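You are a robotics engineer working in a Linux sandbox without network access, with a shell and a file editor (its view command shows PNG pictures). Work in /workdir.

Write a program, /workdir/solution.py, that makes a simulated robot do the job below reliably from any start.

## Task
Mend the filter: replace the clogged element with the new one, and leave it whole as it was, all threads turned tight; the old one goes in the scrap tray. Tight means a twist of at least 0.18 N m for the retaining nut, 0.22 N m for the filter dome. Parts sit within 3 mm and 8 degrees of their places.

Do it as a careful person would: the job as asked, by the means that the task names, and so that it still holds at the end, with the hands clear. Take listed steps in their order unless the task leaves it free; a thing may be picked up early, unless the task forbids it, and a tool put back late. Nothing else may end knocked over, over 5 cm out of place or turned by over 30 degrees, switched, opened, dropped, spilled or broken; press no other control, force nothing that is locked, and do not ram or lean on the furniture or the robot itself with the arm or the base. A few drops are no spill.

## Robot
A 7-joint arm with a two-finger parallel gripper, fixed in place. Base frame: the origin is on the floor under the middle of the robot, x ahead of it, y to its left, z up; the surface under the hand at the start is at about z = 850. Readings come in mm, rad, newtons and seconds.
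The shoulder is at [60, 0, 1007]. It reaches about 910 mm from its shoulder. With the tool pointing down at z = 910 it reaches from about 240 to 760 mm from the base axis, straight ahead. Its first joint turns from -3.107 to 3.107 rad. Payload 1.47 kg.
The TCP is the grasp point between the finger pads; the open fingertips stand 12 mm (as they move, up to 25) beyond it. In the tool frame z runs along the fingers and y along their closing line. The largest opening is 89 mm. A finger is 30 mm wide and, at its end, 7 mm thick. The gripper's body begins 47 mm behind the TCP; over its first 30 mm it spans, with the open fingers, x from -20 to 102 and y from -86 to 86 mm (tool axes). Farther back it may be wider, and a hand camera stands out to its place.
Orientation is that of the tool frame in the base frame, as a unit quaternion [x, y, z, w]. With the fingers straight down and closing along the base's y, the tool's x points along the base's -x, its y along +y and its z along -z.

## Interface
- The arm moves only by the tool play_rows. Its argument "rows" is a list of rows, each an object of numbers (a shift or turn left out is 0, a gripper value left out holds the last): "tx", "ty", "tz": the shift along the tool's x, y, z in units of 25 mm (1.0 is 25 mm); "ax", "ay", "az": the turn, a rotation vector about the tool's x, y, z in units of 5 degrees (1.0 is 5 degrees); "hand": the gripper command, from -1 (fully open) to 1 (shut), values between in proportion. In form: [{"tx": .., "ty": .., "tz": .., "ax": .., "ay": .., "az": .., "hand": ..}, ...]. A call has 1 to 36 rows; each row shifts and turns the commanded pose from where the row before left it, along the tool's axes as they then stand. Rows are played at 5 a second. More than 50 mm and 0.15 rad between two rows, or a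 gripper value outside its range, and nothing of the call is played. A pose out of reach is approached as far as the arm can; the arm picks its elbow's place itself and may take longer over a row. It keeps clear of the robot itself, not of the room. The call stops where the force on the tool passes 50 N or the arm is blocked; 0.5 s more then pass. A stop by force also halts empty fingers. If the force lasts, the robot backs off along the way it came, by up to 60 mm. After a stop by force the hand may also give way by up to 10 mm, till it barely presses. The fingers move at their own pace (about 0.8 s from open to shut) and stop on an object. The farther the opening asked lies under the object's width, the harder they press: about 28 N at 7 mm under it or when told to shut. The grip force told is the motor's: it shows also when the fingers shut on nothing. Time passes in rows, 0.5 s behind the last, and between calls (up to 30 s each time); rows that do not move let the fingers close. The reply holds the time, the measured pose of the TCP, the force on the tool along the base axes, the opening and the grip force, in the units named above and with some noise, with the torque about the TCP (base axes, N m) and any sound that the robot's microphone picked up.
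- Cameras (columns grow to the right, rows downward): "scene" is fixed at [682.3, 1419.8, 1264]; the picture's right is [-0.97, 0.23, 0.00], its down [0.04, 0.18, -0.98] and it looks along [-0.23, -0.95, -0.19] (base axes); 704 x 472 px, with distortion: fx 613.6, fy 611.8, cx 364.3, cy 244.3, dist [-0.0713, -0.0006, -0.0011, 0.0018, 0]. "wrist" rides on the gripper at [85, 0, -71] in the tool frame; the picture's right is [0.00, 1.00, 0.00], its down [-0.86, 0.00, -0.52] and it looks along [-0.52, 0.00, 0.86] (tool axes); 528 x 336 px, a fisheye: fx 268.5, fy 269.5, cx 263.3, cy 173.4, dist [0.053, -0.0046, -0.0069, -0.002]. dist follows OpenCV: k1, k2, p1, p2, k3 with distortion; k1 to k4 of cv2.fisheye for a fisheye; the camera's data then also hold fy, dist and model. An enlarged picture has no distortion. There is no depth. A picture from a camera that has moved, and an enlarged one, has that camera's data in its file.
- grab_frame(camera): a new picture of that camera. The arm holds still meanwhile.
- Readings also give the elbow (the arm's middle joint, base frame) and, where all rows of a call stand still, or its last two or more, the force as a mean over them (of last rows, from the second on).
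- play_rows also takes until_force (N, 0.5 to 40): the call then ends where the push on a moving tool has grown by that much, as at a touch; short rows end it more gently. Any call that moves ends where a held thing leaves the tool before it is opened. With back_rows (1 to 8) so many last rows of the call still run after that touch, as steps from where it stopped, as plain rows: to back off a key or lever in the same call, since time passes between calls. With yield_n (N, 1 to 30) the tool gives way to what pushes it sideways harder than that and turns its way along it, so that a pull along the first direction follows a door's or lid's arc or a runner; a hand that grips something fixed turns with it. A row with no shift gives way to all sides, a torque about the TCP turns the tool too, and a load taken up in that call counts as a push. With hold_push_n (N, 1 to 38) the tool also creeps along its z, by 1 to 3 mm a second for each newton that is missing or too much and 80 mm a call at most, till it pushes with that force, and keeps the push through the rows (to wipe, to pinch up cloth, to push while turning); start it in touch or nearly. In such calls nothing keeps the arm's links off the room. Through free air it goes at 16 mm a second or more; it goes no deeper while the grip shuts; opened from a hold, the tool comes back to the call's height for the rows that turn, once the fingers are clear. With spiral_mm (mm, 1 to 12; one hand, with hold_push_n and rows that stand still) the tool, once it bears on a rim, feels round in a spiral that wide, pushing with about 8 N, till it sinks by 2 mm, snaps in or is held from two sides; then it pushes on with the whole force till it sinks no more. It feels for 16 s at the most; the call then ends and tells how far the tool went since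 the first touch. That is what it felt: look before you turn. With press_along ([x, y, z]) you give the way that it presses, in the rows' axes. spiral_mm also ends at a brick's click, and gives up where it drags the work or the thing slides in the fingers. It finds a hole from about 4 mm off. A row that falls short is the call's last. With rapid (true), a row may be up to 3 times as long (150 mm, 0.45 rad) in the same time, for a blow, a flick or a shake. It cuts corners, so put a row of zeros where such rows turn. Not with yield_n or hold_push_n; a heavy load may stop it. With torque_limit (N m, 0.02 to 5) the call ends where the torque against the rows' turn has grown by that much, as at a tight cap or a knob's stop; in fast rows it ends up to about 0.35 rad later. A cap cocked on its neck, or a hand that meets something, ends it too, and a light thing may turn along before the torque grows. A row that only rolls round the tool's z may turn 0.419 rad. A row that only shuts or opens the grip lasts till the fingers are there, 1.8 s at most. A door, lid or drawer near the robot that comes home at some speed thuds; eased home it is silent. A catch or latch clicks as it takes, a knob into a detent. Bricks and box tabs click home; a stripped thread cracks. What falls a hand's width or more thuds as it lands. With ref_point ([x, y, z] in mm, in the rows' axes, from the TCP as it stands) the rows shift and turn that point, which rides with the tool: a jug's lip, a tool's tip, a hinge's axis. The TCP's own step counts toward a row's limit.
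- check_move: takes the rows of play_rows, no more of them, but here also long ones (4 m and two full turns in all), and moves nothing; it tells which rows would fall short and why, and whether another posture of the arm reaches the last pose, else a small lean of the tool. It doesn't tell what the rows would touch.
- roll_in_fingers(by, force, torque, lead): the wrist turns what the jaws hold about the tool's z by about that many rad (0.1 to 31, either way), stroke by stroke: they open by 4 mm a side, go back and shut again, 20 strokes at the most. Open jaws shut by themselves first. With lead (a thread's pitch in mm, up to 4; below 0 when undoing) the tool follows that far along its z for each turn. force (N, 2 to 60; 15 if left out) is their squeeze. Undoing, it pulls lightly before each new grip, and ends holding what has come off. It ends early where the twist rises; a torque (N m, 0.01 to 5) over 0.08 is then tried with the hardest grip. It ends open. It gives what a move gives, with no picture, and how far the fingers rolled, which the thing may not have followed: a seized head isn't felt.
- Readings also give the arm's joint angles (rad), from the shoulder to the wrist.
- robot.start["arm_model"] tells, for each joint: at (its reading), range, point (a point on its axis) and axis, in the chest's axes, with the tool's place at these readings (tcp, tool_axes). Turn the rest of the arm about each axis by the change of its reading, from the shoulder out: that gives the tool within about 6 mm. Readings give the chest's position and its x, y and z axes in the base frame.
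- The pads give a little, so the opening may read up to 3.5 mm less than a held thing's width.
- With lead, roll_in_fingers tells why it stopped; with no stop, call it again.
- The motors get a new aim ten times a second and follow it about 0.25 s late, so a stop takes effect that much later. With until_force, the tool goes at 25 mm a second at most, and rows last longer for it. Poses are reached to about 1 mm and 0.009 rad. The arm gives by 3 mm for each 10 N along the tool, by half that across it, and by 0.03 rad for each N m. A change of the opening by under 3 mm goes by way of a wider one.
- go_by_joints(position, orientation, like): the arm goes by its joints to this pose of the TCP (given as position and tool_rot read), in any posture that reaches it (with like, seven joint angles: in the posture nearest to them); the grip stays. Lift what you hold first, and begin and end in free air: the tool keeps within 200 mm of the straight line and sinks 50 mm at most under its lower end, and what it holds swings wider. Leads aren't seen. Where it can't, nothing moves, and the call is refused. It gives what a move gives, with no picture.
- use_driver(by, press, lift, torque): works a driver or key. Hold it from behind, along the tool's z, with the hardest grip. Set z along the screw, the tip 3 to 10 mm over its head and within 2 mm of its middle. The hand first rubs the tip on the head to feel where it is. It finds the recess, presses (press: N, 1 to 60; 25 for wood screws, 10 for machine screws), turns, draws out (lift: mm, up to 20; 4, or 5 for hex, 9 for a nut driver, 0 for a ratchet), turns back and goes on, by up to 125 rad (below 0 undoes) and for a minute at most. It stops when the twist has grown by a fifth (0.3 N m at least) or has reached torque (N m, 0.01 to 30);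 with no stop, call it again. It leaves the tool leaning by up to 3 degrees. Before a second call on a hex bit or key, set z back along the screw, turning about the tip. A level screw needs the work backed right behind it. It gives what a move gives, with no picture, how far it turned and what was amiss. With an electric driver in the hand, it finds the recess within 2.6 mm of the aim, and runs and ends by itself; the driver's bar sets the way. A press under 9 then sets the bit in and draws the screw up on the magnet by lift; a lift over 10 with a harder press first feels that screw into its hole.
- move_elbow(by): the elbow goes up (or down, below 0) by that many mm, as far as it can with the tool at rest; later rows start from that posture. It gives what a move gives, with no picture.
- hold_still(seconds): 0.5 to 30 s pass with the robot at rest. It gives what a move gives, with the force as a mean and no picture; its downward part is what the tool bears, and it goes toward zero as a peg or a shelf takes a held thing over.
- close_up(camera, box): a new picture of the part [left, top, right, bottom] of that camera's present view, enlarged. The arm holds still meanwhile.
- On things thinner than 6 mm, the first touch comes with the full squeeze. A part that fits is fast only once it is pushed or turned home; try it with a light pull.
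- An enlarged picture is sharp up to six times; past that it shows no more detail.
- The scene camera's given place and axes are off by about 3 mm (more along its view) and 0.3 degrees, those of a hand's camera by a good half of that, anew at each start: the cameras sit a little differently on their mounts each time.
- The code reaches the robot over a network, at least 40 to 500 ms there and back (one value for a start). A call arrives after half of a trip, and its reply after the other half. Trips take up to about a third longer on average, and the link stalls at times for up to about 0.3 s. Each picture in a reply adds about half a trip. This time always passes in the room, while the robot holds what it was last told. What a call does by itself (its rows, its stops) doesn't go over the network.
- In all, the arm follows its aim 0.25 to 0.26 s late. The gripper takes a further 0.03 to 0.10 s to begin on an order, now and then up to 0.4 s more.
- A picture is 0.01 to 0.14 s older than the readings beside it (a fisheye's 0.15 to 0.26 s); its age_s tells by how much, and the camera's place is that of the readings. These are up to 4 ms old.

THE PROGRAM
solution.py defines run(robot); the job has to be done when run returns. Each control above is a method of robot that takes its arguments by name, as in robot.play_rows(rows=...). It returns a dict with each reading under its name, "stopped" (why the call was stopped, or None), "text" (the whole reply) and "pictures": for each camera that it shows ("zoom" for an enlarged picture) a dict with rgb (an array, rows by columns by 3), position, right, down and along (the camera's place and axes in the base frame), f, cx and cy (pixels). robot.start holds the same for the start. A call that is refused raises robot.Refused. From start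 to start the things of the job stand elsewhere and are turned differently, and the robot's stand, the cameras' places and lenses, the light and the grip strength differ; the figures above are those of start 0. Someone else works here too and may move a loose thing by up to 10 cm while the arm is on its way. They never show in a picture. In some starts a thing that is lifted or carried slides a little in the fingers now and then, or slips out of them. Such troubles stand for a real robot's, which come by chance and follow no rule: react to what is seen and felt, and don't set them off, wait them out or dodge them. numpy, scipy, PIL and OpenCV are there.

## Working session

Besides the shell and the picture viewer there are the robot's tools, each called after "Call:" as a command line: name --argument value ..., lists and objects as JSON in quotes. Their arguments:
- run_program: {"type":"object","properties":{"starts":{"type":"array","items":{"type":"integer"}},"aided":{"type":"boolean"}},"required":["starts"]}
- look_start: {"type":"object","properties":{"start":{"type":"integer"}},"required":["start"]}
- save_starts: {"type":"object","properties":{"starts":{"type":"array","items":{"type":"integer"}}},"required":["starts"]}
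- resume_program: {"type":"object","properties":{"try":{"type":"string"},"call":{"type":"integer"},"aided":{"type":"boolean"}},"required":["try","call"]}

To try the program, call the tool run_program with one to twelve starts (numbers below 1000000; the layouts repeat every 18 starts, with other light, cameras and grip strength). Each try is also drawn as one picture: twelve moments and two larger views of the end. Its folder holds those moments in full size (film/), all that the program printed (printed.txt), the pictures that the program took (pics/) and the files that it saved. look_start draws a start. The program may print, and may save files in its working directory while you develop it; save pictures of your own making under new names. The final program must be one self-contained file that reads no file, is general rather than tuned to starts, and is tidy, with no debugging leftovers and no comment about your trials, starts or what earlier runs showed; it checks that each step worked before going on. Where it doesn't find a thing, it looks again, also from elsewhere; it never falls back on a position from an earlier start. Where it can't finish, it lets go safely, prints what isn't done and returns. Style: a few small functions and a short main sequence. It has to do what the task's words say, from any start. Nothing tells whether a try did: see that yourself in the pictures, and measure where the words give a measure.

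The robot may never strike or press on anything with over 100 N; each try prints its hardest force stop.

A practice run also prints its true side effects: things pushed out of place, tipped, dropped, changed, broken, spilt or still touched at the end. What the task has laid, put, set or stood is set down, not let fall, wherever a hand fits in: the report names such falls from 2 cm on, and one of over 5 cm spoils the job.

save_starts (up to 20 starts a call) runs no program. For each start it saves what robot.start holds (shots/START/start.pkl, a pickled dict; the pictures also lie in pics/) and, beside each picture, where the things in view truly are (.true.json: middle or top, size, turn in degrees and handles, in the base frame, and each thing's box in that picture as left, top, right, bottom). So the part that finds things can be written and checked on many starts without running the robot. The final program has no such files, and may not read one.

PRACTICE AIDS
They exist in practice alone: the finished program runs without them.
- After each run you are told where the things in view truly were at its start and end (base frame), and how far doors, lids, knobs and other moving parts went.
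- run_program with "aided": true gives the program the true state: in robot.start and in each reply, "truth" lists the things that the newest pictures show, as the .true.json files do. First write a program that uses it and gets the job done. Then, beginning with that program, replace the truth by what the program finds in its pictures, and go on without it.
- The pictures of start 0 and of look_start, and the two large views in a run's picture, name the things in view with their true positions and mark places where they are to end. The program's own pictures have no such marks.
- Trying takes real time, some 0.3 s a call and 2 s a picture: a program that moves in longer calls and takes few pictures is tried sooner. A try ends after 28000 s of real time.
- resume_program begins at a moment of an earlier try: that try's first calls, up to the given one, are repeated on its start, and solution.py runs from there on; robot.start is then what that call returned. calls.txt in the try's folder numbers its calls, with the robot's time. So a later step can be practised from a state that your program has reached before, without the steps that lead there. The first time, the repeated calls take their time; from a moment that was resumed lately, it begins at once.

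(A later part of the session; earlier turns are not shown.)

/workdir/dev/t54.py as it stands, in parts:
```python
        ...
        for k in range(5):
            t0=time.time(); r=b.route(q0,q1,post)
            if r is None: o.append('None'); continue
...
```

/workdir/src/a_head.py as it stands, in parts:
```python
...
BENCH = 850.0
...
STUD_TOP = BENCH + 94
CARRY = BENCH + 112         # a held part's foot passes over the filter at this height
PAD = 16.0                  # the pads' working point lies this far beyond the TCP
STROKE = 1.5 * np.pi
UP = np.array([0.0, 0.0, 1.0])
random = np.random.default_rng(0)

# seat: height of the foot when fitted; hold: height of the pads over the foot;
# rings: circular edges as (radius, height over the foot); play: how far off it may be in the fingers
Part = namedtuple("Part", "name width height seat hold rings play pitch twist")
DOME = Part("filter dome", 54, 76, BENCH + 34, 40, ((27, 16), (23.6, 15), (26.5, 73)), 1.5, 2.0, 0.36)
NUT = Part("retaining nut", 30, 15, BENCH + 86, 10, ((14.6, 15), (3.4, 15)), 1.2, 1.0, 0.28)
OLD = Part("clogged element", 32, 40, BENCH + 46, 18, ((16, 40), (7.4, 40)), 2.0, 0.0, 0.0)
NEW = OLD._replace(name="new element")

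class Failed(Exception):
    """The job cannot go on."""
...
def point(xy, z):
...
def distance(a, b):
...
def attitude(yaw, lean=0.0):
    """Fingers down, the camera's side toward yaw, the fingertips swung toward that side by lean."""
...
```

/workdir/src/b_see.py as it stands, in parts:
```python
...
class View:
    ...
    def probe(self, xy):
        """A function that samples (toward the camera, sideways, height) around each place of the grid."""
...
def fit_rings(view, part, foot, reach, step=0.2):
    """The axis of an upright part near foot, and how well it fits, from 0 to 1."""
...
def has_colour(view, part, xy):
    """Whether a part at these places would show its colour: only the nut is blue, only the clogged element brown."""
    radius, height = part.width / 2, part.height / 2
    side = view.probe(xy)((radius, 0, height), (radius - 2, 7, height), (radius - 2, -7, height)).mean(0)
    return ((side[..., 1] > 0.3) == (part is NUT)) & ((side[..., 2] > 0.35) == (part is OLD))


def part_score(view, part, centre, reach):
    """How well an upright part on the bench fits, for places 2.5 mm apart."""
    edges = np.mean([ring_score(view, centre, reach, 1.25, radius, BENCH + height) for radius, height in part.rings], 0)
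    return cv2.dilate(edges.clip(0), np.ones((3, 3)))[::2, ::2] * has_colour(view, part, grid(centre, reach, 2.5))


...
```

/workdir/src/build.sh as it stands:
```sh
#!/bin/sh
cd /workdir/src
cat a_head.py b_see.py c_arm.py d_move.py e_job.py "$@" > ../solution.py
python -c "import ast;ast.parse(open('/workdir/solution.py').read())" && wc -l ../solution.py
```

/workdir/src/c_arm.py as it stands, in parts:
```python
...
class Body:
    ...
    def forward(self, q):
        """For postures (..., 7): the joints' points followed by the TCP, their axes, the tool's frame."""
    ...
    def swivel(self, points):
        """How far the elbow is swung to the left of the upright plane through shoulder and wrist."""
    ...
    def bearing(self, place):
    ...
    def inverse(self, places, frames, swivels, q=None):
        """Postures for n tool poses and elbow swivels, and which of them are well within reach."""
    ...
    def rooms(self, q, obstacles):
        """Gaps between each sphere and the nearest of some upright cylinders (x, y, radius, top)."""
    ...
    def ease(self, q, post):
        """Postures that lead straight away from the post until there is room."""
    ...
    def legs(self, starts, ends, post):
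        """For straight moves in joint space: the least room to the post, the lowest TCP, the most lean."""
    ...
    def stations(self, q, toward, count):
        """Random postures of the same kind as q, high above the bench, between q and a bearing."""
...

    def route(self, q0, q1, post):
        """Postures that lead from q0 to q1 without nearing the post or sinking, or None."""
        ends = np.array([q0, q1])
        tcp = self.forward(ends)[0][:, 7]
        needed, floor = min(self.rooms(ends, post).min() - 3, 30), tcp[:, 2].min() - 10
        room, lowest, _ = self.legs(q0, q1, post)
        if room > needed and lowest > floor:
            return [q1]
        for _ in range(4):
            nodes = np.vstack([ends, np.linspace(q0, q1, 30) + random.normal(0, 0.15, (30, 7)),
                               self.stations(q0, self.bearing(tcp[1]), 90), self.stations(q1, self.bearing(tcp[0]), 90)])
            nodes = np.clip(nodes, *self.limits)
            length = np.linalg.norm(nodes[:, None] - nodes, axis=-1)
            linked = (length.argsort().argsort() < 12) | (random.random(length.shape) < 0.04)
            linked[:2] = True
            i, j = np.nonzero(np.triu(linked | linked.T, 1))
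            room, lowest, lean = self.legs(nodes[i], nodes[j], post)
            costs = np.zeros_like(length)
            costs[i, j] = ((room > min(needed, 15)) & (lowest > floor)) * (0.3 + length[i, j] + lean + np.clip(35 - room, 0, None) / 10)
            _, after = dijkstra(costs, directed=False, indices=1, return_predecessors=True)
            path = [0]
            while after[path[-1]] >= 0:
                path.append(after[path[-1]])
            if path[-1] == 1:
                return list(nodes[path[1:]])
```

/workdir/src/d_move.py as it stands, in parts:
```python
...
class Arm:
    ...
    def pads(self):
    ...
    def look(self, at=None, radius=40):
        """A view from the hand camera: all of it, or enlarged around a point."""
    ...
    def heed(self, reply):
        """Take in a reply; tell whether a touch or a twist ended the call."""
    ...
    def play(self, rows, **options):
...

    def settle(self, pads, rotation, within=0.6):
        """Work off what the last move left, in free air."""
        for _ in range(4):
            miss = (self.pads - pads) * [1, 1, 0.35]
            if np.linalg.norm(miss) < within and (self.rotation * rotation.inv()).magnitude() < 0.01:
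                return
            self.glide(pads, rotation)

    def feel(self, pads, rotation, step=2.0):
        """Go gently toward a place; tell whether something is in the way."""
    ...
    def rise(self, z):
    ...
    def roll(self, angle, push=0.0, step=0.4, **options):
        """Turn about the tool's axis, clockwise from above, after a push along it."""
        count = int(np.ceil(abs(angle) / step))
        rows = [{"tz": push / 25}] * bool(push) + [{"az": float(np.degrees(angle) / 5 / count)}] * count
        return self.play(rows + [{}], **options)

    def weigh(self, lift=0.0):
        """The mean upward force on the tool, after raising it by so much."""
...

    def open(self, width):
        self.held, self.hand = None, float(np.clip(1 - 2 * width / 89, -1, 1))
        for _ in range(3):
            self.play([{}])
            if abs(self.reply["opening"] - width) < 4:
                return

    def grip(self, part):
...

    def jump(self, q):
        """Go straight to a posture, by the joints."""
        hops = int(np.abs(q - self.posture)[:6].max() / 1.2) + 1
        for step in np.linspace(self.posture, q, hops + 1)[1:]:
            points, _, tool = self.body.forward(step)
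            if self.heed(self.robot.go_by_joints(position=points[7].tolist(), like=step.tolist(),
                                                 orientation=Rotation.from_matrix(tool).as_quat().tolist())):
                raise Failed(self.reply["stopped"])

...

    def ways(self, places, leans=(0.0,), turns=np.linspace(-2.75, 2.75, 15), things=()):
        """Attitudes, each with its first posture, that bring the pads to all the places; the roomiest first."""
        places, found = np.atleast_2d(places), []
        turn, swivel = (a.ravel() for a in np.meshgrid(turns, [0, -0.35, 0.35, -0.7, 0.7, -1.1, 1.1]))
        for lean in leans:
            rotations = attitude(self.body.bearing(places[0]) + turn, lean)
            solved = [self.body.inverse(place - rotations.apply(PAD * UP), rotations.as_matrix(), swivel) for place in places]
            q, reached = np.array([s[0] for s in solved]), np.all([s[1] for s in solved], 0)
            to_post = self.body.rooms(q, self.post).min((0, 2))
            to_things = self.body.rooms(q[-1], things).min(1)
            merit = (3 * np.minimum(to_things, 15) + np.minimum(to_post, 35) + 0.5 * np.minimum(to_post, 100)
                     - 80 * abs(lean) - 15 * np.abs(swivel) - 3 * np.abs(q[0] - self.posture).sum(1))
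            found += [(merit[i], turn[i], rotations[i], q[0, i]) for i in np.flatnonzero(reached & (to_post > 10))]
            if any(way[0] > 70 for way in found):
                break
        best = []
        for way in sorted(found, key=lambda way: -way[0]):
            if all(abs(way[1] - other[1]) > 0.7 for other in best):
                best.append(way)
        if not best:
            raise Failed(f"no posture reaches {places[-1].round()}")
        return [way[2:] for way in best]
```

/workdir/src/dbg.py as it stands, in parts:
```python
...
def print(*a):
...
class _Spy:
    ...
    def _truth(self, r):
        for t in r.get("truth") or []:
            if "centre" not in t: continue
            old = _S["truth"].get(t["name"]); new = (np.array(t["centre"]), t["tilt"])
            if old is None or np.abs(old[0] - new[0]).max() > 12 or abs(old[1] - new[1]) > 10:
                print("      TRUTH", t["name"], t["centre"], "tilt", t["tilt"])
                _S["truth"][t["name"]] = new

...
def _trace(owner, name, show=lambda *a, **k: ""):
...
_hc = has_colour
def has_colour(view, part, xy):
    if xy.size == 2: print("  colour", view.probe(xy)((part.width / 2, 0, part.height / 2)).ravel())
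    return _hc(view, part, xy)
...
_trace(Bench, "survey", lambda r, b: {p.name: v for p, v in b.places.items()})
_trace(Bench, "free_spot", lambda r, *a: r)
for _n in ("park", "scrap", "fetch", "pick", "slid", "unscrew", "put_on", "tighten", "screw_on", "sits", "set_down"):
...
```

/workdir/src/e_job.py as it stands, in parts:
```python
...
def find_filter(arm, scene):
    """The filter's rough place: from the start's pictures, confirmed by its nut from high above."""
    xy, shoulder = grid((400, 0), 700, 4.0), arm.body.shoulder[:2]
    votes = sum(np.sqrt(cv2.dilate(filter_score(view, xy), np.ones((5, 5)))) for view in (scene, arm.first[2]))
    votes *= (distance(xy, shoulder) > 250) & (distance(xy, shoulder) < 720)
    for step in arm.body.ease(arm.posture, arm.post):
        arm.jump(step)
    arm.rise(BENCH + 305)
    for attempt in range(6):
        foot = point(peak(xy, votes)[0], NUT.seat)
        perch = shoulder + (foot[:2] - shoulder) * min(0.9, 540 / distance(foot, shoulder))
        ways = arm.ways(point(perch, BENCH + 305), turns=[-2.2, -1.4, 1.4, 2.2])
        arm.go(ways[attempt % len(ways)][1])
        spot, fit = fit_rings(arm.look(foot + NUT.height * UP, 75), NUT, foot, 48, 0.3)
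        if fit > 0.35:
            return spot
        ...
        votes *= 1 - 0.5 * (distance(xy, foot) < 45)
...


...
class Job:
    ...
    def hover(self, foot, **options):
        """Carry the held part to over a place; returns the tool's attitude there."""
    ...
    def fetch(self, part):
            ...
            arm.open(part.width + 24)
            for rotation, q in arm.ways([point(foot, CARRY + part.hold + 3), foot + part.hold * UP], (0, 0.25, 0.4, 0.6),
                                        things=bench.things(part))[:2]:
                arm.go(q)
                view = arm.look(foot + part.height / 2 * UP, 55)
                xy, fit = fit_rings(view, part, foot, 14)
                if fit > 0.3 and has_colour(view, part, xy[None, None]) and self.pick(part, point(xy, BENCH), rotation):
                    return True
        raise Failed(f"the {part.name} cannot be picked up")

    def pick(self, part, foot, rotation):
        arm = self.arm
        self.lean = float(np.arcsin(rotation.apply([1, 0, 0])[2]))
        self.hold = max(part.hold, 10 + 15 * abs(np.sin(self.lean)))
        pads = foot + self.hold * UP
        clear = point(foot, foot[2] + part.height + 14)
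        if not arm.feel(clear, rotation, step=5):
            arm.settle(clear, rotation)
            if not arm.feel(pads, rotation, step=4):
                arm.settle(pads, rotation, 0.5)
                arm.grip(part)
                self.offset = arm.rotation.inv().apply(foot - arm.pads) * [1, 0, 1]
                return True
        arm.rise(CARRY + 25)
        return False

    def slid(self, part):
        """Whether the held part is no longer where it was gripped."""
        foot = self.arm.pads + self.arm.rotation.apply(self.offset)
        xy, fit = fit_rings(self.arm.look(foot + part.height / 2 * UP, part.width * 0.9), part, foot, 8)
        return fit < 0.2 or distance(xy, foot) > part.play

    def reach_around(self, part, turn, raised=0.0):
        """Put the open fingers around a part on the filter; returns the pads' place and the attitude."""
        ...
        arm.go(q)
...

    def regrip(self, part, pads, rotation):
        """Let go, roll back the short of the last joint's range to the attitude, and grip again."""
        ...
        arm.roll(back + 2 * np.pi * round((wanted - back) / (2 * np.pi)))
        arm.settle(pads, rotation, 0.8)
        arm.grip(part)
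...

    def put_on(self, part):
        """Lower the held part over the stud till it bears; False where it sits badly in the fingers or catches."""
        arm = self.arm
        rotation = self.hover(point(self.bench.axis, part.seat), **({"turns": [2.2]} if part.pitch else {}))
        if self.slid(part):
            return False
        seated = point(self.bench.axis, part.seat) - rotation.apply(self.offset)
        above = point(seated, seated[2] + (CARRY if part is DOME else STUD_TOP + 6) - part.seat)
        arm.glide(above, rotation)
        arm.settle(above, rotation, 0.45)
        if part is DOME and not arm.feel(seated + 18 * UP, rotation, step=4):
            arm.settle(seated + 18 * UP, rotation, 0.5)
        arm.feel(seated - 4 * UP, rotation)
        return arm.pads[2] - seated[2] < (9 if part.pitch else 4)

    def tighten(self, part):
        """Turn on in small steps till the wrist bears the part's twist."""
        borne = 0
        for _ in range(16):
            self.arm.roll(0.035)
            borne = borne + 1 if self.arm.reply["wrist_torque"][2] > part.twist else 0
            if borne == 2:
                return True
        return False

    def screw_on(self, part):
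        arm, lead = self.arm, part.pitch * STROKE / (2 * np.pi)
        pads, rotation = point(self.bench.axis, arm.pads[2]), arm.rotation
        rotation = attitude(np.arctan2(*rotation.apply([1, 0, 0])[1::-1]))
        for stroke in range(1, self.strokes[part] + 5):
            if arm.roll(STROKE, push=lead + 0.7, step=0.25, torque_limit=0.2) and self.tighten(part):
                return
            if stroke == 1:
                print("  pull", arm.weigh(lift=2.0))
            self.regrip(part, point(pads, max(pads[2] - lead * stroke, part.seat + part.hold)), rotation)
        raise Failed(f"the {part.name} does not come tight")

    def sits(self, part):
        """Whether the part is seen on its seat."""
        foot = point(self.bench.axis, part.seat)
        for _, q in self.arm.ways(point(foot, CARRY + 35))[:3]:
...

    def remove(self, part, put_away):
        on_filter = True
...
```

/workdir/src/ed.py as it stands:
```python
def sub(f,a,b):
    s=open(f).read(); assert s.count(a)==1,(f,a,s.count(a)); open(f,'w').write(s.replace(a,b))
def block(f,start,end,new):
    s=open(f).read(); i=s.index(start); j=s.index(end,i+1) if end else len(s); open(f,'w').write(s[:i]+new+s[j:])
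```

```bash
cd /workdir/src; python - <<'E'
from ed import *
# parts
block('a_head.py','# seat: height','NEW = OLD','''# seat: height of the foot when fitted; hold: height of the pads over the foot;
# rings: circular edges as (radius, height over the foot); twist: what it is tightened to
Part = namedtuple("Part", "name width height seat hold rings pitch twist")
DOME = Part("filter dome", 54, 76, BENCH + 34, 40, ((27, 16), (23.6, 15), (26.5, 73)), 2.0, 0.38)
NUT = Part("retaining nut", 30, 15, BENCH + 86, 10, ((14.6, 15), (3.4, 15)), 1.0, 0.29)
OLD = Part("clogged element", 32, 40, BENCH + 46, 18, ((16, 40), (7.4, 40)), 0.0, 0.0)
''')
sub('a_head.py','''PAD = 16.0 ''','''HIGH = BENCH + 305          # the hand passes over the leaflet at this height
PAD = 16.0 ''')
block('b_see.py','    radius, height = part.width / 2, part.height / 2','def part_score','''    at, radius, half = view.probe(xy), part.width / 2, part.height / 2
    top = at((radius - 5, 0, part.height), (0, radius - 5, part.height), (0, 5 - radius, part.height)).mean(0)
    side = at((radius, 0, half), (radius - 2, 7, half), (radius - 2, -7, half)).mean(0)
    return ((top[..., 1] > 0.3) == (part is NUT)) & ((side[..., 2] > 0.35) == (part is OLD))


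''')
block('c_arm.py','    def route(self',None,'''    def direct(self, q0, q1, post):
        """Postures that lead the TCP straight from q0 to q1 without nearing the post, or None."""
        for count in 2, 3, 5:
            path = np.linspace(q0, q1, count)
            points, _, tool = self.forward(path)
            needed = min(self.rooms(path[[0, -1]], post).min() - 3, 30)
            path, reached = self.inverse(np.linspace(*points[[0, -1], 7], count), tool, self.swivel(points), path)
            room, lowest, _ = self.legs(path[:-1], path[1:], post)
            if reached[1:-1].all() and room.min() > needed and lowest.min() > points[[0, -1], 7, 2].min() - 8:
                return list(path[1:])

    def detour(self, q0, q1, post):
        """Postures high above the bench that lead from q0 round the post to q1, or None."""
        ends = np.array([q0, q1])
        tcp = self.forward(ends)[0][:, 7]
        needed, floor = min(self.rooms(ends, post).min() - 3, 15), tcp[:, 2].min() - 10
        nodes = np.vstack([np.linspace(q0, q1, 40) + random.normal(0, 0.2, (40, 7)),
                           self.stations(q0, self.bearing(tcp[1]), 90), self.stations(q1, self.bearing(tcp[0]), 90)])
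        nodes = np.clip(nodes, *self.limits)
        nodes = np.vstack([ends, nodes[self.forward(nodes)[0][:, 7, 2] > HIGH]])
        length = np.linalg.norm(nodes[:, None] - nodes, axis=-1)
        linked = (length.argsort().argsort() < 12) | (random.random(length.shape) < 0.04)
        linked[:2] = True
        i, j = np.nonzero(np.triu(linked | linked.T, 1))
        room, lowest, lean = self.legs(nodes[i], nodes[j], post)
        costs = np.zeros_like(length)
        costs[i, j] = ((room > needed) & (lowest > floor)) * (0.3 + length[i, j] + lean + np.clip(35 - room, 0, None) / 10)
        _, after = dijkstra(costs, directed=False, indices=1, return_predecessors=True)
        path = [0]
        while after[path[-1]] >= 0:
            path.append(after[path[-1]])
        return list(nodes[path[1:]]) or None
''')
block('d_move.py','    def jump(self','    def ways(','''    def jump(self, q, hop=1.2):
        """Go straight to a posture, by the joints."""
        hops = int(np.abs(q - self.posture)[:6].max() / hop) + 1
        for step in np.linspace(self.posture, q, hops + 1)[1:]:
            points, _, tool = self.body.forward(step)
            if self.heed(self.robot.go_by_joints(position=points[7].tolist(), like=step.tolist(),
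                                                 orientation=Rotation.from_matrix(tool).as_quat().tolist())):
                raise Failed(self.reply["stopped"])

    def go(self, q):
        """Go to a posture, round the post where need be."""
        for attempt in range(15):
            try:
                for step in self.body.ease(self.posture, self.post):
                    self.jump(step)
                route = None if attempt % 2 else self.body.direct(self.posture, q, self.post)
                if not route:
                    self.rise(HIGH)
                    route = self.body.detour(self.posture, q, self.post)
                for step in route or []:
                    self.jump(step, 1.2 / (1 + attempt % 3))
                if route:
                    return
            except self.robot.Refused:
                pass
        raise Failed("there is no clear way past the post")

''')
sub('d_move.py','within=0.6','within=0.7')
sub('d_move.py','''    def open(self''','''    def grope(self):
        """Feel round in a spiral, pressing straight down, till the held part sinks into place."""
        self.play([{}] * 3, hold_push_n=8, spiral_mm=4, press_along=self.rotation.inv().apply(-UP).tolist())

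    def open(self''')
s=open('e_job.py').read().replace('BENCH + 305','HIGH'); open('e_job.py','w').write(s)
block('e_job.py','''            for rotation, q in arm.ways([point(foot, CARRY + part.hold + 3)''','    def reach_around','''            for rotation, q in arm.ways([point(foot, CARRY + part.hold + 3), foot + part.hold * UP], (0, 0.25, 0.4, 0.6),
                                        things=bench.things(part))[:2]:
                arm.go(q)
                if self.pick(part, foot, rotation):
                    return True
                arm.rise(CARRY + 25)
        raise Failed(f"the {part.name} cannot be picked up")

    def sight(self, part, foot, reach):
        """Where the part's foot is, near the place expected; None where it is not seen there."""
        view = self.arm.look(foot + part.height / 2 * UP, 0.8 * part.width + 2 * reach)
        xy, fit = fit_rings(view, part, foot, reach)
        return point(xy, foot[2]) if fit > 0.28 and has_colour(view, part, xy[None, None]) else None

    def pick(self, part, foot, rotation):
        """Look, go down to just over the part, look again and grip it."""
        arm = self.arm
        self.lean = float(np.arcsin(rotation.apply([1, 0, 0])[2]))
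        self.hold = max(part.hold, 10 + 15 * abs(np.sin(self.lean)))
        for reach, height in (14, part.height + 14), (6, self.hold):
            foot = self.sight(part, foot, reach)
            if foot is None or arm.feel(foot + height * UP, rotation, step=4):
                return False
            arm.settle(foot + height * UP, rotation, 0.9)
        arm.grip(part)
        self.offset = arm.rotation.inv().apply(foot - arm.pads) * [1, 0, 1]
        return True

''')
block('e_job.py','    def put_on(','    def remove(','''    def put_on(self, part):
        """Lower the held part till it is seated or its thread holds it; False where it has slid or catches."""
        arm = self.arm
        rotation = self.hover(point(self.bench.axis, part.seat), **({"turns": [2.2]} if part.pitch else {}))
        expected = arm.pads + arm.rotation.apply(self.offset)
        seen = self.sight(part, expected, 7)
        if seen is None or distance(seen, expected) > 3:
            return False
        seated = point(self.bench.axis, part.seat) - rotation.apply(self.offset) - (seen - expected) / 2
        free = arm.weigh()
        above = seated + (18 if part is DOME else STUD_TOP + 6 - part.seat) * UP
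        if not arm.feel(above, rotation, step=4):
            arm.settle(above, rotation)
        arm.feel(seated - 4 * UP, rotation)
        for attempt in range(3):
            if attempt:
                arm.grope()
            if arm.weigh(lift=3.0) < free - 2.5 if part.pitch else arm.pads[2] - seated[2] < 4.5:
                return True
        return False

    def tighten(self, part):
        """Turn on in small steps till the wrist bears the part's twist."""
        borne = [0, 0]
        for _ in range(18):
            self.arm.roll(0.035)
            borne.append(self.arm.reply["wrist_torque"][2])
            if np.mean(borne[-3:]) > part.twist:
                return True
        return False

    def screw_on(self, part):
        arm, lead = self.arm, part.pitch * STROKE / (2 * np.pi)
        rotation = attitude(np.arctan2(*arm.rotation.apply([1, 0, 0])[1::-1]))
        self.hold = part.hold
        for stroke in range(self.strokes[part] + 5):
            self.regrip(part, point(self.bench.axis, part.seat + part.hold + max(6 - lead * stroke, 0)), rotation)
            if arm.roll(STROKE, push=lead + 0.7, step=0.25, torque_limit=0.2) and self.tighten(part):
                return
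        raise Failed(f"the {part.name} does not come tight")

    def sits(self, part):
        """Whether the part is seen on its seat."""
        foot = point(self.bench.axis, part.seat)
        for _, q in self.arm.ways(point(foot, CARRY + 35))[:3]:
            self.arm.go(q)
            seen = self.sight(part, foot, 7)
            if seen is not None and distance(seen, foot) < 2:
                return True
        return False

''')
sub('d_move.py','''        count = int(np.ceil(abs(angle) / step))''','''        count = int(abs(angle) / step) + 1''')
sub('e_job.py','arm.settle(pads, rotation, 0.8)','arm.settle(pads, rotation, 0.9)')
sub('dbg.py','"slid", ','')
sub('dbg.py','''max() > 12 or''','''max() > (1.5 if t["name"] in ("leaflet", "scrap tray") else 25) or''')
sub('dbg.py','''_trace(Bench, "free_spot"''','''_trace(Body, "detour", lambda r, *a: r and len(r))
_trace(Bench, "free_spot"''')
sub('dbg.py','''print("  colour", view.probe(xy)((part.width / 2, 0, part.height / 2)).ravel())''','''print("  colour", view.probe(xy)((part.width / 2, 0, part.height / 2)).ravel(), _hc(view, part, xy))''')
E
./build.sh dbg.py; cd ../dev; sed -i 's/r=b.route(q0,q1,post)/r=b.direct(q0,q1,post) or b.detour(q0,q1,post)/' t54.py; python t54.py 54 61 40 51 9 | grep -v '^ *\[' | cut -c1-220
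```

```text
954 ../solution.py
54 -1.4 ['4 legs len 10.3 room 22 lean 1.9 (2s)', '5 legs len 9.4 room 16 lean 2.0 (1s)', '4 legs len 8.8 room 22 lean 1.9 (1s)', '4 legs len 7.8 room 22 lean 1.9 (1s)', '4 legs len 9.1 room 22 lean 2.0 (1s)']
54 1.4 ['4 legs len 11.5 room 22 lean 1.8 (1s)', '4 legs len 9.4 room 22 lean 2.0 (1s)', '4 legs len 8.8 room 22 lean 1.8 (1s)', '4 legs len 8.5 room 18 lean 1.9 (1s)', '5 legs len 9.6 room 22 lean 1.9 (1s)']
61 -1.4 ['1 legs len 3.1 room 85 lean 0.2 (0s)', '1 legs len 3.1 room 85 lean 0.2 (0s)', '1 legs len 3.1 room 85 lean 0.2 (0s)', '1 legs len 3.1 room 85 lean 0.2 (0s)', '1 legs len 3.1 room 85 lean 0.2 (0s)']
61 1.4 ['1 legs len 4.8 room 85 lean 0.2 (0s)', '1 legs len 4.8 room 85 lean 0.2 (0s)', '1 legs len 4.8 room 85 lean 0.2 (0s)', '1 legs len 4.8 room 85 lean 0.2 (0s)', '1 legs len 4.8 room 85 lean 0.2 (0s)']
40 -1.4 ['4 legs len 6.1 room 23 lean 0.0 (8s)', '5 legs len 5.3 room 17 lean 0.0 (6s)', 'None', '3 legs len 6.1 room 21 lean 0.0 (1s)', '4 legs len 5.9 room 23 lean 0.0 (3s)']
40 1.4 ['5 legs len 2.9 room 21 lean 0.2 (3s)', '5 legs len 4.0 room 23 lean 0.3 (2s)', '5 legs len 3.9 room 17 lean 0.0 (1s)', '4 legs len 3.8 room 16 lean 0.1 (2s)', '5 legs len 3.0 room 19 lean 0.2 (1s)']
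51 -1.4 ['3 legs len 4.4 room 28 lean 0.0 (3s)', '4 legs len 4.3 room 28 lean 0.1 (2s)', '3 legs len 4.2 room 27 lean 0.0 (1s)', '4 legs len 4.4 room 28 lean 0.0 (2s)', '3 legs len 4.4 room 28 lean 0.1 (1s)']
51 1.4 ['3 legs len 3.2 room 28 lean 0.1 (2s)', '3 legs len 3.0 room 28 lean 0.1 (2s)', '3 legs len 3.1 room 28 lean 0.1 (1s)', '3 legs len 2.7 room 28 lean 0.0 (2s)', '3 legs len 3.8 room 25 lean 0.1 (1s)']
9 -1.4 ['4 legs len 3.7 room 20 lean 0.3 (0s)', '4 legs len 3.7 room 20 lean 0.3 (0s)', '4 legs len 3.7 room 20 lean 0.3 (0s)', '4 legs len 3.7 room 20 lean 0.3 (0s)', '4 legs len 3.7 room 20 lean 0.3 (0s)']
9 1.4 ['4 legs len 2.7 room 20 lean 0.3 (0s)', '4 legs len 2.7 room 20 lean 0.3 (0s)', '4 legs len 2.7 room 20 lean 0.3 (0s)', '4 legs len 2.7 room 20 lean 0.3 (0s)', '4 legs len 2.7 room 20 lean 0.3 (0s)']
```

```bash
cd /workdir/src; python - <<'E'
from ed import *
sub('e_job.py','''        return point(xy, foot[2]) if fit > 0.28 and has_colour(view, part, xy[None, None]) else None
''','''        if fit > 0.28 and (foot[2] > BENCH or has_colour(view, part, xy[None, None])):
            return point(xy, foot[2])
''')
E
./build.sh dbg.py
```

```text
955 ../solution.py
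```

Call:
run_program --starts '[54,1,3,4,6,8,10,11,12,13,15,16]' --aided true

```text
start 54: the program ran to its end; ended at 40 s after 24 calls; force stops 0; side effects: none; picture: runs/028_start54/film.png
truly, at the start (base frame, mm): new element middle [459.0, 417.0, 870.0], turned 35.0 degrees; retaining nut middle [495.0, 325.0, 943.0], turned -135.0 degrees; filter dome middle [495.0, 325.0, 922.0], turned -135.0 degrees; clogged element middle [495.0, 325.0, 916.0], turned -135.0 degrees; scrap tray middle [414.0, 216.0, 864.0], turned -135.0 degrees
truly, at the end (base frame, mm): new element middle [459.0, 417.0, 870.0], turned 35.0 degrees; retaining nut middle [495.0, 325.0, 943.0], turned -135.0 degrees; filter dome middle [495.0, 325.0, 922.0], turned -135.0 degrees; clogged element middle [495.0, 325.0, 916.0], turned -135.0 degrees
(ways)][1])
  File "solution.py", line 473, in go
    raise Failed("there is no clear way past the post")
<run_path>.Failed: there is no clear way past the post

start 1: the program ran to its end; ended at 899 s after 402 calls; force stops 0; side effects: none; picture: runs/028_start1/film.png
truly, at the start (base frame, mm): new element middle [513.0, 539.0, 870.0], turned 96.0 degrees; retaining nut middle [495.0, 325.0, 943.0], turned -135.0 degrees; filter dome middle [495.0, 325.0, 922.0], turned -135.0 degrees; clogged element middle [495.0, 325.0, 916.0], turned -135.0 degrees; vac scrap top [414.0, 216.0, 854.0], turned -135.0 degrees; scrap tray middle [414.0, 216.0, 864.0], turned -135.0 degrees
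truly, at the end (base frame, mm): new element middle [495.0, 325.0, 916.0], turned 82.0 degrees; retaining nut middle [528.0, 210.0, 857.0], turned -89.0 degrees; filter dome middle [398.0, 394.0, 888.0], turned -107.0 degrees; clogged element middle [416.0, 218.0, 874.0], turned -140.0 degrees; vac scrap top [414.0, 216.0, 854.0], turned -135.0 degrees; leaflet middle [642.0, 142.0, 983.0], turned -122.0 degrees; scrap tray middle [414.0, 216.0, 864.0], turned -135.0 degrees
the retaining nut slipped out
install(part)
  File "solution.py", line 855, in install
    raise Failed(f"the {part.name} does not go on")
<run_path>.Failed: the retaining nut does not go on

start 3: the program ran to its end; ended at 1212 s after 496 calls; force stops 0; side effects: none; picture: runs/028_start3/film.png
truly, at the start (base frame, mm): new element middle [602.0, 435.0, 870.0], turned 121.0 degrees; retaining nut middle [601.0, 290.0, 943.0], turned -135.0 degrees; filter dome middle [601.0, 290.0, 922.0], turned -135.0 degrees; clogged element middle [601.0, 290.0, 916.0], turned -135.0 degrees; vac scrap top [477.0, 380.0, 854.0], turned 122.0 degrees; leaflet middle [741.0, 140.0, 983.0], turned -131.0 degrees; scrap tray middle [477.0, 380.0, 864.0], turned 122.0 degrees
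truly, at the end (base frame, mm): new element middle [601.0, 290.0, 916.0], turned 111.0 degrees; retaining nut middle [601.0, 290.0, 943.0], turned 95.0 degrees; filter dome middle [615.0, 173.0, 888.0], turned -134.0 degrees; clogged element middle [477.0, 379.0, 874.0], turned -99.0 degrees; vac scrap top [477.0, 380.0, 854.0], turned 122.0 degrees; leaflet middle [749.0, 136.0, 983.0], turned -129.0 degrees; scrap tray middle [477.0, 380.0, 864.0], turned 122.0 degrees
b.install(part)
  File "solution.py", line 855, in install
    raise Failed(f"the {part.name} does not go on")
<run_path>.Failed: the filter dome does not go on

start 4: the program ran to its end; ended at 798 s after 375 calls; force stops 0; side effects: none; picture: runs/028_start4/film.png
truly, at the start (base frame, mm): new element middle [683.0, 319.0, 870.0], turned -7.0 degrees; retaining nut middle [566.0, 255.0, 943.0], turned -135.0 degrees; filter dome middle [566.0, 255.0, 922.0], turned -135.0 degrees; clogged element middle [566.0, 255.0, 916.0], turned -135.0 degrees; vac scrap top [480.0, 381.0, 854.0], turned 34.0 degrees; leaflet middle [753.0, 88.0, 983.0], turned -127.0 degrees; scrap tray middle [480.0, 381.0, 864.0], turned 34.0 degrees
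truly, at the end (base frame, mm): new element middle [565.0, 255.0, 916.0], turned -97.0 degrees; retaining nut middle [481.0, 151.0, 857.0], turned -17.0 degrees; filter dome middle [581.0, 134.0, 888.0], turned -156.0 degrees; clogged element middle [480.0, 383.0, 874.0], turned -120.0 degrees; vac scrap top [480.0, 381.0, 854.0], turned 34.0 degrees; scrap tray middle [480.0, 381.0, 864.0], turned 34.0 degrees; leaflet middle [753.0, 88.0, 983.0], turned -127.0 degrees
install(part)
  File "solution.py", line 855, in install
    raise Failed(f"the {part.name} does not go on")
<run_path>.Failed: the retaining nut does not go on

start 6: the program ran to its end; ended at 1475 s after 647 calls; force stops 0; side effects: none; picture: runs/028_start6/film.png
truly, at the start (base frame, mm): new element middle [425.0, 534.0, 870.0], turned 106.0 degrees; retaining nut middle [495.0, 396.0, 943.0], turned -135.0 degrees; filter dome middle [495.0, 396.0, 922.0], turned -135.0 degrees; clogged element middle [495.0, 396.0, 916.0], turned -135.0 degrees; vac scrap top [414.0, 286.0, 854.0], turned -135.0 degrees; scrap tray middle [414.0, 286.0, 864.0], turned -135.0 degrees; leaflet middle [608.0, 182.0, 983.0], turned -138.0 degrees
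truly, at the end (base frame, mm): new element middle [494.0, 396.0, 916.0], turned 93.0 degrees; retaining nut middle [495.0, 396.0, 943.0], turned 112.0 degrees; filter dome middle [525.0, 291.0, 888.0], turned 143.0 degrees; clogged element middle [416.0, 289.0, 874.0], turned -139.0 degrees; vac scrap top [414.0, 286.0, 854.0], turned -135.0 degrees; leaflet middle [608.0, 182.0, 983.0], turned -138.0 degrees; scrap tray middle [414.0, 286.0, 864.0], turned -135.0 degrees
b.install(part)
  File "solution.py", line 855, in install
    raise Failed(f"the {part.name} does not go on")
<run_path>.Failed: the filter dome does not go on

start 8: the program ran to its end; ended at 284 s after 143 calls; force stops 0; side effects: vac clogged is still touched; picture: runs/028_start8/film.png
truly, at the start (base frame, mm): new element middle [383.0, 603.0, 870.0], turned -138.0 degrees; retaining nut middle [460.0, 431.0, 943.0], turned -135.0 degrees; filter dome middle [460.0, 431.0, 922.0], turned -135.0 degrees; clogged element middle [460.0, 431.0, 916.0], turned -135.0 degrees; vac scrap top [342.0, 477.0, 854.0], turned 170.0 degrees; scrap tray middle [342.0, 477.0, 864.0], turned 170.0 degrees
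truly, at the end (base frame, mm): new element middle [383.0, 603.0, 870.0], turned -138.0 degrees; retaining nut middle [274.0, 367.0, 857.0], turned 161.0 degrees; filter dome middle [378.0, 329.0, 888.0], turned -146.0 degrees; clogged element middle [459.0, 431.0, 929.0], turned -135.0 degrees; vac scrap top [342.0, 477.0, 854.0], turned 170.0 degrees; scrap tray middle [342.0, 477.0, 864.0], turned 170.0 degrees; leaflet middle [572.0, 268.0, 983.0], turned -117.0 degrees
ve
    self.take_off(part)
  File "solution.py", line 769, in take_off
    raise Failed(f"the {part.name} sticks")
<run_path>.Failed: the clogged element sticks

start 10: the program ran to its end; ended at 831 s after 376 calls; force stops 0; side effects: none; picture: runs/028_start10/film.png
truly, at the start (base frame, mm): new element middle [539.0, 516.0, 870.0], turned -41.0 degrees; retaining nut middle [495.0, 325.0, 943.0], turned -135.0 degrees; filter dome middle [495.0, 325.0, 922.0], turned -135.0 degrees; clogged element middle [495.0, 325.0, 916.0], turned -135.0 degrees; vac scrap top [349.0, 400.0, 854.0], turned 144.0 degrees; leaflet middle [672.0, 183.0, 983.0], turned -130.0 degrees; scrap tray middle [349.0, 400.0, 864.0], turned 144.0 degrees
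truly, at the end (base frame, mm): new element middle [495.0, 325.0, 916.0], turned -74.0 degrees; retaining nut middle [511.0, 211.0, 857.0], turned -89.0 degrees; filter dome middle [403.0, 233.0, 888.0], turned -146.0 degrees; clogged element middle [349.0, 400.0, 874.0], turned -96.0 degrees; vac scrap top [349.0, 400.0, 854.0], turned 144.0 degrees; leaflet middle [672.0, 183.0, 983.0], turned -130.0 degrees; scrap tray middle [349.0, 400.0, 864.0], turned 144.0 degrees
install(part)
  File "solution.py", line 855, in install
    raise Failed(f"the {part.name} does not go on")
<run_path>.Failed: the retaining nut does not go on

start 11: the program ran to its end; ended at 855 s after 389 calls; force stops 1, the hardest at 51 N; side effects: vac nut is still touched; picture: runs/028_start11/film.png
truly, at the start (base frame, mm): new element middle [417.0, 391.0, 870.0], turned -18.0 degrees; retaining nut middle [389.0, 290.0, 943.0], turned -135.0 degrees; filter dome middle [389.0, 290.0, 922.0], turned -135.0 degrees; clogged element middle [389.0, 290.0, 916.0], turned -135.0 degrees; vac scrap top [308.0, 180.0, 854.0], turned -135.0 degrees; leaflet middle [558.0, 90.0, 983.0], turned -148.0 degrees; scrap tray middle [308.0, 180.0, 864.0], turned -135.0 degrees
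truly, at the end (base frame, mm): new element middle [389.0, 290.0, 916.0], turned -24.0 degrees; retaining nut middle [389.0, 290.0, 949.0], turned -142.0 degrees; filter dome middle [290.0, 361.0, 888.0], turned -127.0 degrees; clogged element middle [306.0, 179.0, 874.0], turned -141.0 degrees; vac scrap top [308.0, 180.0, 854.0], turned -135.0 degrees; scrap tray middle [308.0, 180.0, 864.0], turned -135.0 degrees; leaflet middle [558.0, 90.0, 983.0], turned -148.0 degrees
"stopped"])
<run_path>.Failed: the force on the tool passed its limit at 51 N (the readings are from after the stop); the commanded pose is now the measured one

start 12: the program ran to its end; ended at 934 s after 396 calls; force stops 0; side effects: none; picture: runs/028_start12/film.png
truly, at the start (base frame, mm): new element middle [545.0, 394.0, 870.0], turned 75.0 degrees; retaining nut middle [530.0, 290.0, 943.0], turned -135.0 degrees; filter dome middle [530.0, 290.0, 922.0], turned -135.0 degrees; clogged element middle [530.0, 290.0, 916.0], turned -135.0 degrees; vac scrap top [449.0, 180.0, 854.0], turned -135.0 degrees; scrap tray middle [449.0, 180.0, 864.0], turned -135.0 degrees; leaflet middle [703.0, 97.0, 983.0], turned -121.0 degrees
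truly, at the end (base frame, mm): new element middle [530.0, 291.0, 916.0], turned 68.0 degrees; retaining nut middle [631.0, 273.0, 857.0], turned 115.0 degrees; filter dome middle [418.0, 330.0, 888.0], turned -110.0 degrees; clogged element middle [450.0, 182.0, 874.0], turned -164.0 degrees; vac scrap top [449.0, 180.0, 854.0], turned -135.0 degrees; leaflet middle [703.0, 97.0, 983.0], turned -121.0 degrees; scrap tray middle [449.0, 180.0, 864.0], turned -135.0 degrees
install(part)
  File "solution.py", line 855, in install
    raise Failed(f"the {part.name} does not go on")
<run_path>.Failed: the retaining nut does not go on

start 13: the program ran to its end; ended at 782 s after 380 calls; force stops 0; side effects: none; picture: runs/028_start13/film.png
truly, at the start (base frame, mm): new element middle [423.0, 425.0, 870.0], turned 171.0 degrees; retaining nut middle [389.0, 290.0, 943.0], turned -135.0 degrees; filter dome middle [389.0, 290.0, 922.0], turned -135.0 degrees; clogged element middle [389.0, 290.0, 916.0], turned -135.0 degrees; vac scrap top [264.0, 348.0, 854.0], turned -46.0 degrees; scrap tray middle [264.0, 348.0, 864.0], turned -46.0 degrees
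truly, at the end (base frame, mm): new element middle [389.0, 290.0, 916.0], turned 163.0 degrees; retaining nut middle [379.0, 384.0, 857.0], turned -152.0 degrees; filter dome middle [494.0, 348.0, 888.0], turned -146.0 degrees; clogged element middle [265.0, 349.0, 874.0], turned -118.0 degrees; vac scrap top [264.0, 348.0, 854.0], turned -46.0 degrees; scrap tray middle [264.0, 348.0, 864.0], turned -46.0 degrees; leaflet middle [512.0, 141.0, 983.0], turned -135.0 degrees
install(part)
  File "solution.py", line 855, in install
    raise Failed(f"the {part.name} does not go on")
<run_path>.Failed: the retaining nut does not go on

start 15: the program ran to its end; ended at 556 s after 282 calls; force stops 0; side effects: none; picture: runs/028_start15/film.png
truly, at the start (base frame, mm): new element middle [455.0, 461.0, 870.0], turned 79.0 degrees; retaining nut middle [566.0, 325.0, 943.0], turned -135.0 degrees; filter dome middle [566.0, 325.0, 922.0], turned -135.0 degrees; clogged element middle [566.0, 325.0, 916.0], turned -135.0 degrees; vac scrap top [484.0, 216.0, 854.0], turned -135.0 degrees; scrap tray middle [484.0, 216.0, 864.0], turned -135.0 degrees
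truly, at the end (base frame, mm): new element middle [566.0, 326.0, 916.0], turned 40.0 degrees; retaining nut middle [479.0, 471.0, 857.0], turned 109.0 degrees; filter dome middle [447.0, 352.0, 888.0], turned -156.0 degrees; clogged element middle [486.0, 218.0, 874.0], turned -141.0 degrees; vac scrap top [484.0, 216.0, 854.0], turned -135.0 degrees; scrap tray middle [484.0, 216.0, 864.0], turned -135.0 degrees; leaflet middle [712.0, 163.0, 983.0], turned -133.0 degrees
the fingers missed the retaining nut
the fingers missed the retaining nut
the fingers missed the retaining nut
the fingers missed the retaining nut
the fingers missed the retaining nut
the fingers missed the retaining nut
the fingers missed the retaining nut
install(part)
  File "solution.py", line 855, in install
    raise Failed(f"the {part.name} does not go on")
<run_path>.Failed: the retaining nut does not go on

start 16: the program ran to its end; ended at 851 s after 383 calls; force stops 0; side effects: none; picture: runs/028_start16/film.png
truly, at the start (base frame, mm): new element middle [446.0, 615.0, 870.0], turned -124.0 degrees; retaining nut middle [460.0, 431.0, 943.0], turned -135.0 degrees; filter dome middle [460.0, 431.0, 922.0], turned -135.0 degrees; clogged element middle [460.0, 431.0, 916.0], turned -135.0 degrees; vac scrap top [331.0, 487.0, 854.0], turned 79.0 degrees; scrap tray middle [331.0, 487.0, 864.0], turned 79.0 degrees
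truly, at the end (base frame, mm): new element middle [460.0, 432.0, 916.0], turned -134.0 degrees; retaining nut middle [274.0, 371.0, 857.0], turned -141.0 degrees; filter dome middle [377.0, 332.0, 888.0], turned -144.0 degrees; clogged element middle [331.0, 488.0, 874.0], turned -121.0 degrees; vac scrap top [331.0, 487.0, 854.0], turned 79.0 degrees; scrap tray middle [331.0, 487.0, 864.0], turned 79.0 degrees; leaflet middle [670.0, 304.0, 983.0], turned -139.0 degrees
install(part)
  File "solution.py", line 855, in install
    raise Failed(f"the {part.name} does not go on")
<run_path>.Failed: the retaining nut does not go on
```

```bash
cd /workdir/runs; grep -A22 -m1 '== put_on ret' 028_start10/log.txt | cut -c1-200; echo; for s in 1 3 4 6 10 11 12 13 16; do echo "-- $s: $(awk '/== put_on/{f=1;printf "\n %s:", $4} f&&/fit_rings/{printf " %s %s %s %s", $(NF-4),$(NF-3),$(NF-2),$NF} f&&/play5  /{match($0,/F\[[^]]*\]/); s=substr($0,RSTART,RLENGTH); n=split(s,a,","); printf " F%s",a[3]} /spiral/{printf " SP"} /-> put_on/{f=0; printf " %s",$NF}' 028_start$s/log.txt | head -6)"; done
```

```text
== put_on retaining nut
#179 play9  t374.5 [486.4, 442.7, 987.3] y24 l[ 3 -4] F[-0.5, 0.6, -0.5] T-0.02 o30.7 g28.1 j7 0.56 sw -0.31 room 124 
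      TRUTH retaining nut [487.0, 443.0, 969.0] tilt 0
#180 go_b0  t378.5 [495.3, 325.5, 987.7] y163 l[0 0] F[-0.1, 0.9, 0.2] T-0.01 o30.7 g27.7 j7 -2.19 sw -0.01 room 121 
      TRUTH retaining nut [495.0, 326.0, 969.0] tilt 0
#181 close_up
  -> fit_rings retaining nut foot [494.88 325.63 961.8 ] d [ 1.  -0.8] fit 0.60
#182 play5  t380.6 [495.4, 325.5, 987.6] y163 l[0 0] F[0.05, 0.1, -0.11] T-0.02 o30.7 g27.9 j7 -2.19 sw -0.01 room 121 
#183 play4 {'until_force': 4} t382.1 [494.5, 324.1, 975.6] y163 l[0 0] F[0.3, 1.2, 0.2] T0.03 o30.7 g27.7 j7 -2.20 sw -0.01 room 121 
#184 play2  t383.2 [495.7, 325.2, 976.2] y163 l[0 0] F[0.3, 0.0, 0.2] T0.01 o30.7 g28.2 j7 -2.19 sw -0.02 room 121 
#185 play11 {'until_force': 4} t385.2 [495.5, 325.1, 968.0] y163 l[-4  3] F[-3.5, -3.0, 0.2] T-0.02 o30.5 g28.2 j7 -2.19 sw -0.02 room 121 stopped in row 6: the force on the tool changed by as much as
#186 play7 {'until_force': 4} t386.5 [495.4, 325.1, 968.0] y163 l[-1  4] F[-0.3, -0.9, -1.2] T-0.02 o30.5 g27.7 j7 -2.19 sw -0.02 room 121 stopped in row 3: the force on the tool changed by as much as
#187 play5  t389.0 [495.2, 325.6, 969.8] y163 l[-2  2] F[-0.84, -2.09, -1.68] T0.0 o30.5 g27.8 j7 -2.19 sw -0.02 room 121 
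#188 play3 {'hold_push_n': 8, 'spiral_mm': 4, 'press_along': [-0.0022778952248122732, -0.0016744528056076185, 0.9999960036925879]} t396.4 [495.0, 324.4, 968.0] y163 l[13 16] F[-0.81, -1.42, 7.35] T-0.
#189 play5  t398.9 [494.8, 324.4, 972.0] y163 l[13 16] F[0.13, -0.08, -0.09] T0.03 o30.5 g28.2 j7 -2.20 sw -0.02 room 122 
#190 play3 {'hold_push_n': 8, 'spiral_mm': 4, 'press_along': [0.007285449516238145, -0.01926641127563417, 0.9997878413052963]} t406.8 [494.5, 324.2, 968.1] y164 l[27 32] F[-0.97, -0.79, 7.16] T0.0 o30
#191 play5  t408.6 [494.5, 324.3, 971.2] y164 l[25 31] F[0.17, 0.15, -0.1] T-0.01 o30.5 g28.6 j7 -2.21 sw -0.02 room 122 
  -> put_on retaining nut False
== park retaining nut
== free_spot
  -> free_spot [510.29 210.08]
#192 play3  t409.9 [494.2, 324.4, 988.6] y164 l[25 33] F[-0.3, 0.0, 0.4] T0.05 o30.5 g27.2 j7 -2.21 sw -0.02 room 122 
#193 go_b0  t412.9 [510.5, 209.4, 988.1] y138 l[1 2] F[0.3, -0.8, 0.4] T-0.02 o30.5 g27.9 j7 -1.97 sw 0.00 room 167 

-- 1: 
 element: [0.2 0. ] 0.58 F 0.07] True
 nut: [ 0.2 -0.6] 0.71 F 0.23] F -1.17] SP F -1.99] SP F 4.27] False
 nut: [ 0. -0.2] 0.68 F -0.04] F -0.42] SP F -0.07] SP F -0.33] False
 nut: d [-0.4 0.4] 0.70 F -0.33] F -0.69] SP F 0.03] SP F 0.8] False
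 nut: [ 0.6 -0.2] 0.64 F 0.18] F -0.61] SP F 0.0] SP F 1.77] False
-- 3: 
 element: d [-0.6 -1.4] 0.60 F -0.27] SP True
 nut: d [0.4 0.2] 0.64 F -0.08] F -0.75] SP F 7.57] SP F 4.71] False
 nut: [ 0.4 -0.2] 0.67 F 0.1] F -0.95] SP F 3.67] SP F -2.92] True
 dome: [ 0.4 -0.4] 0.43 F -0.36] F -0.92] SP F 3.97] SP F 4.28] False
 dome: [ 0.2 -0.2] 0.47 F -0.15] F -1.2] SP F 7.41] SP F 7.72] False
-- 4: 
 element: d [-0.2 -1.2] 0.69 F -0.15] True
 nut: [ 0.2 -0.4] 0.70 F -0.24] F -0.68] SP F 0.03] SP F -0.11] False
 nut: 0.8 -1. ] 0.68 F -0.07] F -1.44] SP F -0.3] SP F -0.06] False
 nut: d [-0.8 0.4] 0.70 F 0.0] F -1.18] SP F 2.87] SP F 2.9] False
 nut: d [-0.8 0.4] 0.70 F 0.07] F -1.16] SP F 0.36] SP F -0.02] False
-- 6: 
 element: [-0.2 2. ] 0.46 F -0.04] True
 nut: d [-0.6 -0.2] 0.71 F -0.11] F -0.96] SP F -0.21] SP F -0.3] False
 nut: [-2.4 0. ] 0.72 F -0.06] F 0.0] SP F 0.12] SP F 0.23] False
 nut: d [-0.8 -0.4] 0.70 F -0.12] F -1.36] SP F -0.1] SP F 1.24] False
 nut: d [-4.6 0.4] 0.63 False
-- 10: 
 element: [ 0.6 -0.4] 0.64 F -0.04] True
 nut: [ 1. -0.8] 0.60 F -0.11] F -1.68] SP F -0.09] SP F -0.1] False
 nut: [ 0.4 -0.6] 0.62 F -0.18] F -0.86] SP F -0.24] SP F -0.27] False
 nut: [ 0.8 -0.4] 0.60 F -0.07] F -0.89] SP F -0.04] SP F 1.92] False
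 nut: d [-3.2 1.2] 0.74 False
-- 11: 
 element: d [-0.2 0.4] 0.52 F -0.1] SP True
 nut: d [0.4 0.6] 0.71 F -0.15] F -1.15] SP F 0.31] SP F 2.52] False
 nut: [0.2 1. ] 0.69 F -0.36] F -1.53] SP F -0.24] SP F -0.06] False
 nut: d [0.2 0.6] 0.71 F -0.32] F -1.3] SP F 4.1] SP F -0.88] False
 nut: [-0.4 1. ] 0.70 F -0.24] F -0.99] SP F -0.01] SP F 2.8] False
-- 12: 
 element: d [2.6 1.6] 0.46 False
 element: [ 0.2 -1.6] 0.51 F 0.0] True
 nut: d [-0.8 0.4] 0.71 F -0.16] F -1.16] SP F 4.39] SP F -1.07] False
 nut: d [-1.2 0.6] 0.71 F -0.07] F -0.93] SP F -0.77] SP F 5.61] False
 nut: d [-2. 0.8] 0.75 F 0.19] F -1.13] SP F 3.8] SP F -1.07] False
-- 13: 
 element: d [-0.4 -0.4] 0.54 F -0.02] SP True
 nut: [ 1. -0.2] 0.73 F -0.16] F 0.09] SP F -0.22] SP F 0.02] False
 nut: d [0.4 0.2] 0.74 F -0.2] F -0.95] SP F -0.08] SP F -0.02] False
 nut: d [0. 0.] 0.69 F -0.34] F -1.05] SP F -0.18] SP F -0.08] False
 nut: [0.2 0. ] 0.71 F -0.08] F -0.79] SP F -0.09] SP F -0.04] False
-- 16: 
 element: d [1. 1.] 0.59 F -0.12] True
 nut: d [-0.6 0.2] 0.76 F -0.05] F -1.19] SP F 3.06] SP F -0.79] False
 nut: d [0.2 0.2] 0.75 F -0.13] F -0.87] SP F -0.13] SP F 3.96] False
 nut: [0.6 0. ] 0.76 F -0.13] F -0.98] SP F 0.08] SP F 0.02] False
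 nut: d [-0.6 -0.4] 0.75 F -0.17] F -1.35] SP F 2.02] SP F -0.78] False
```

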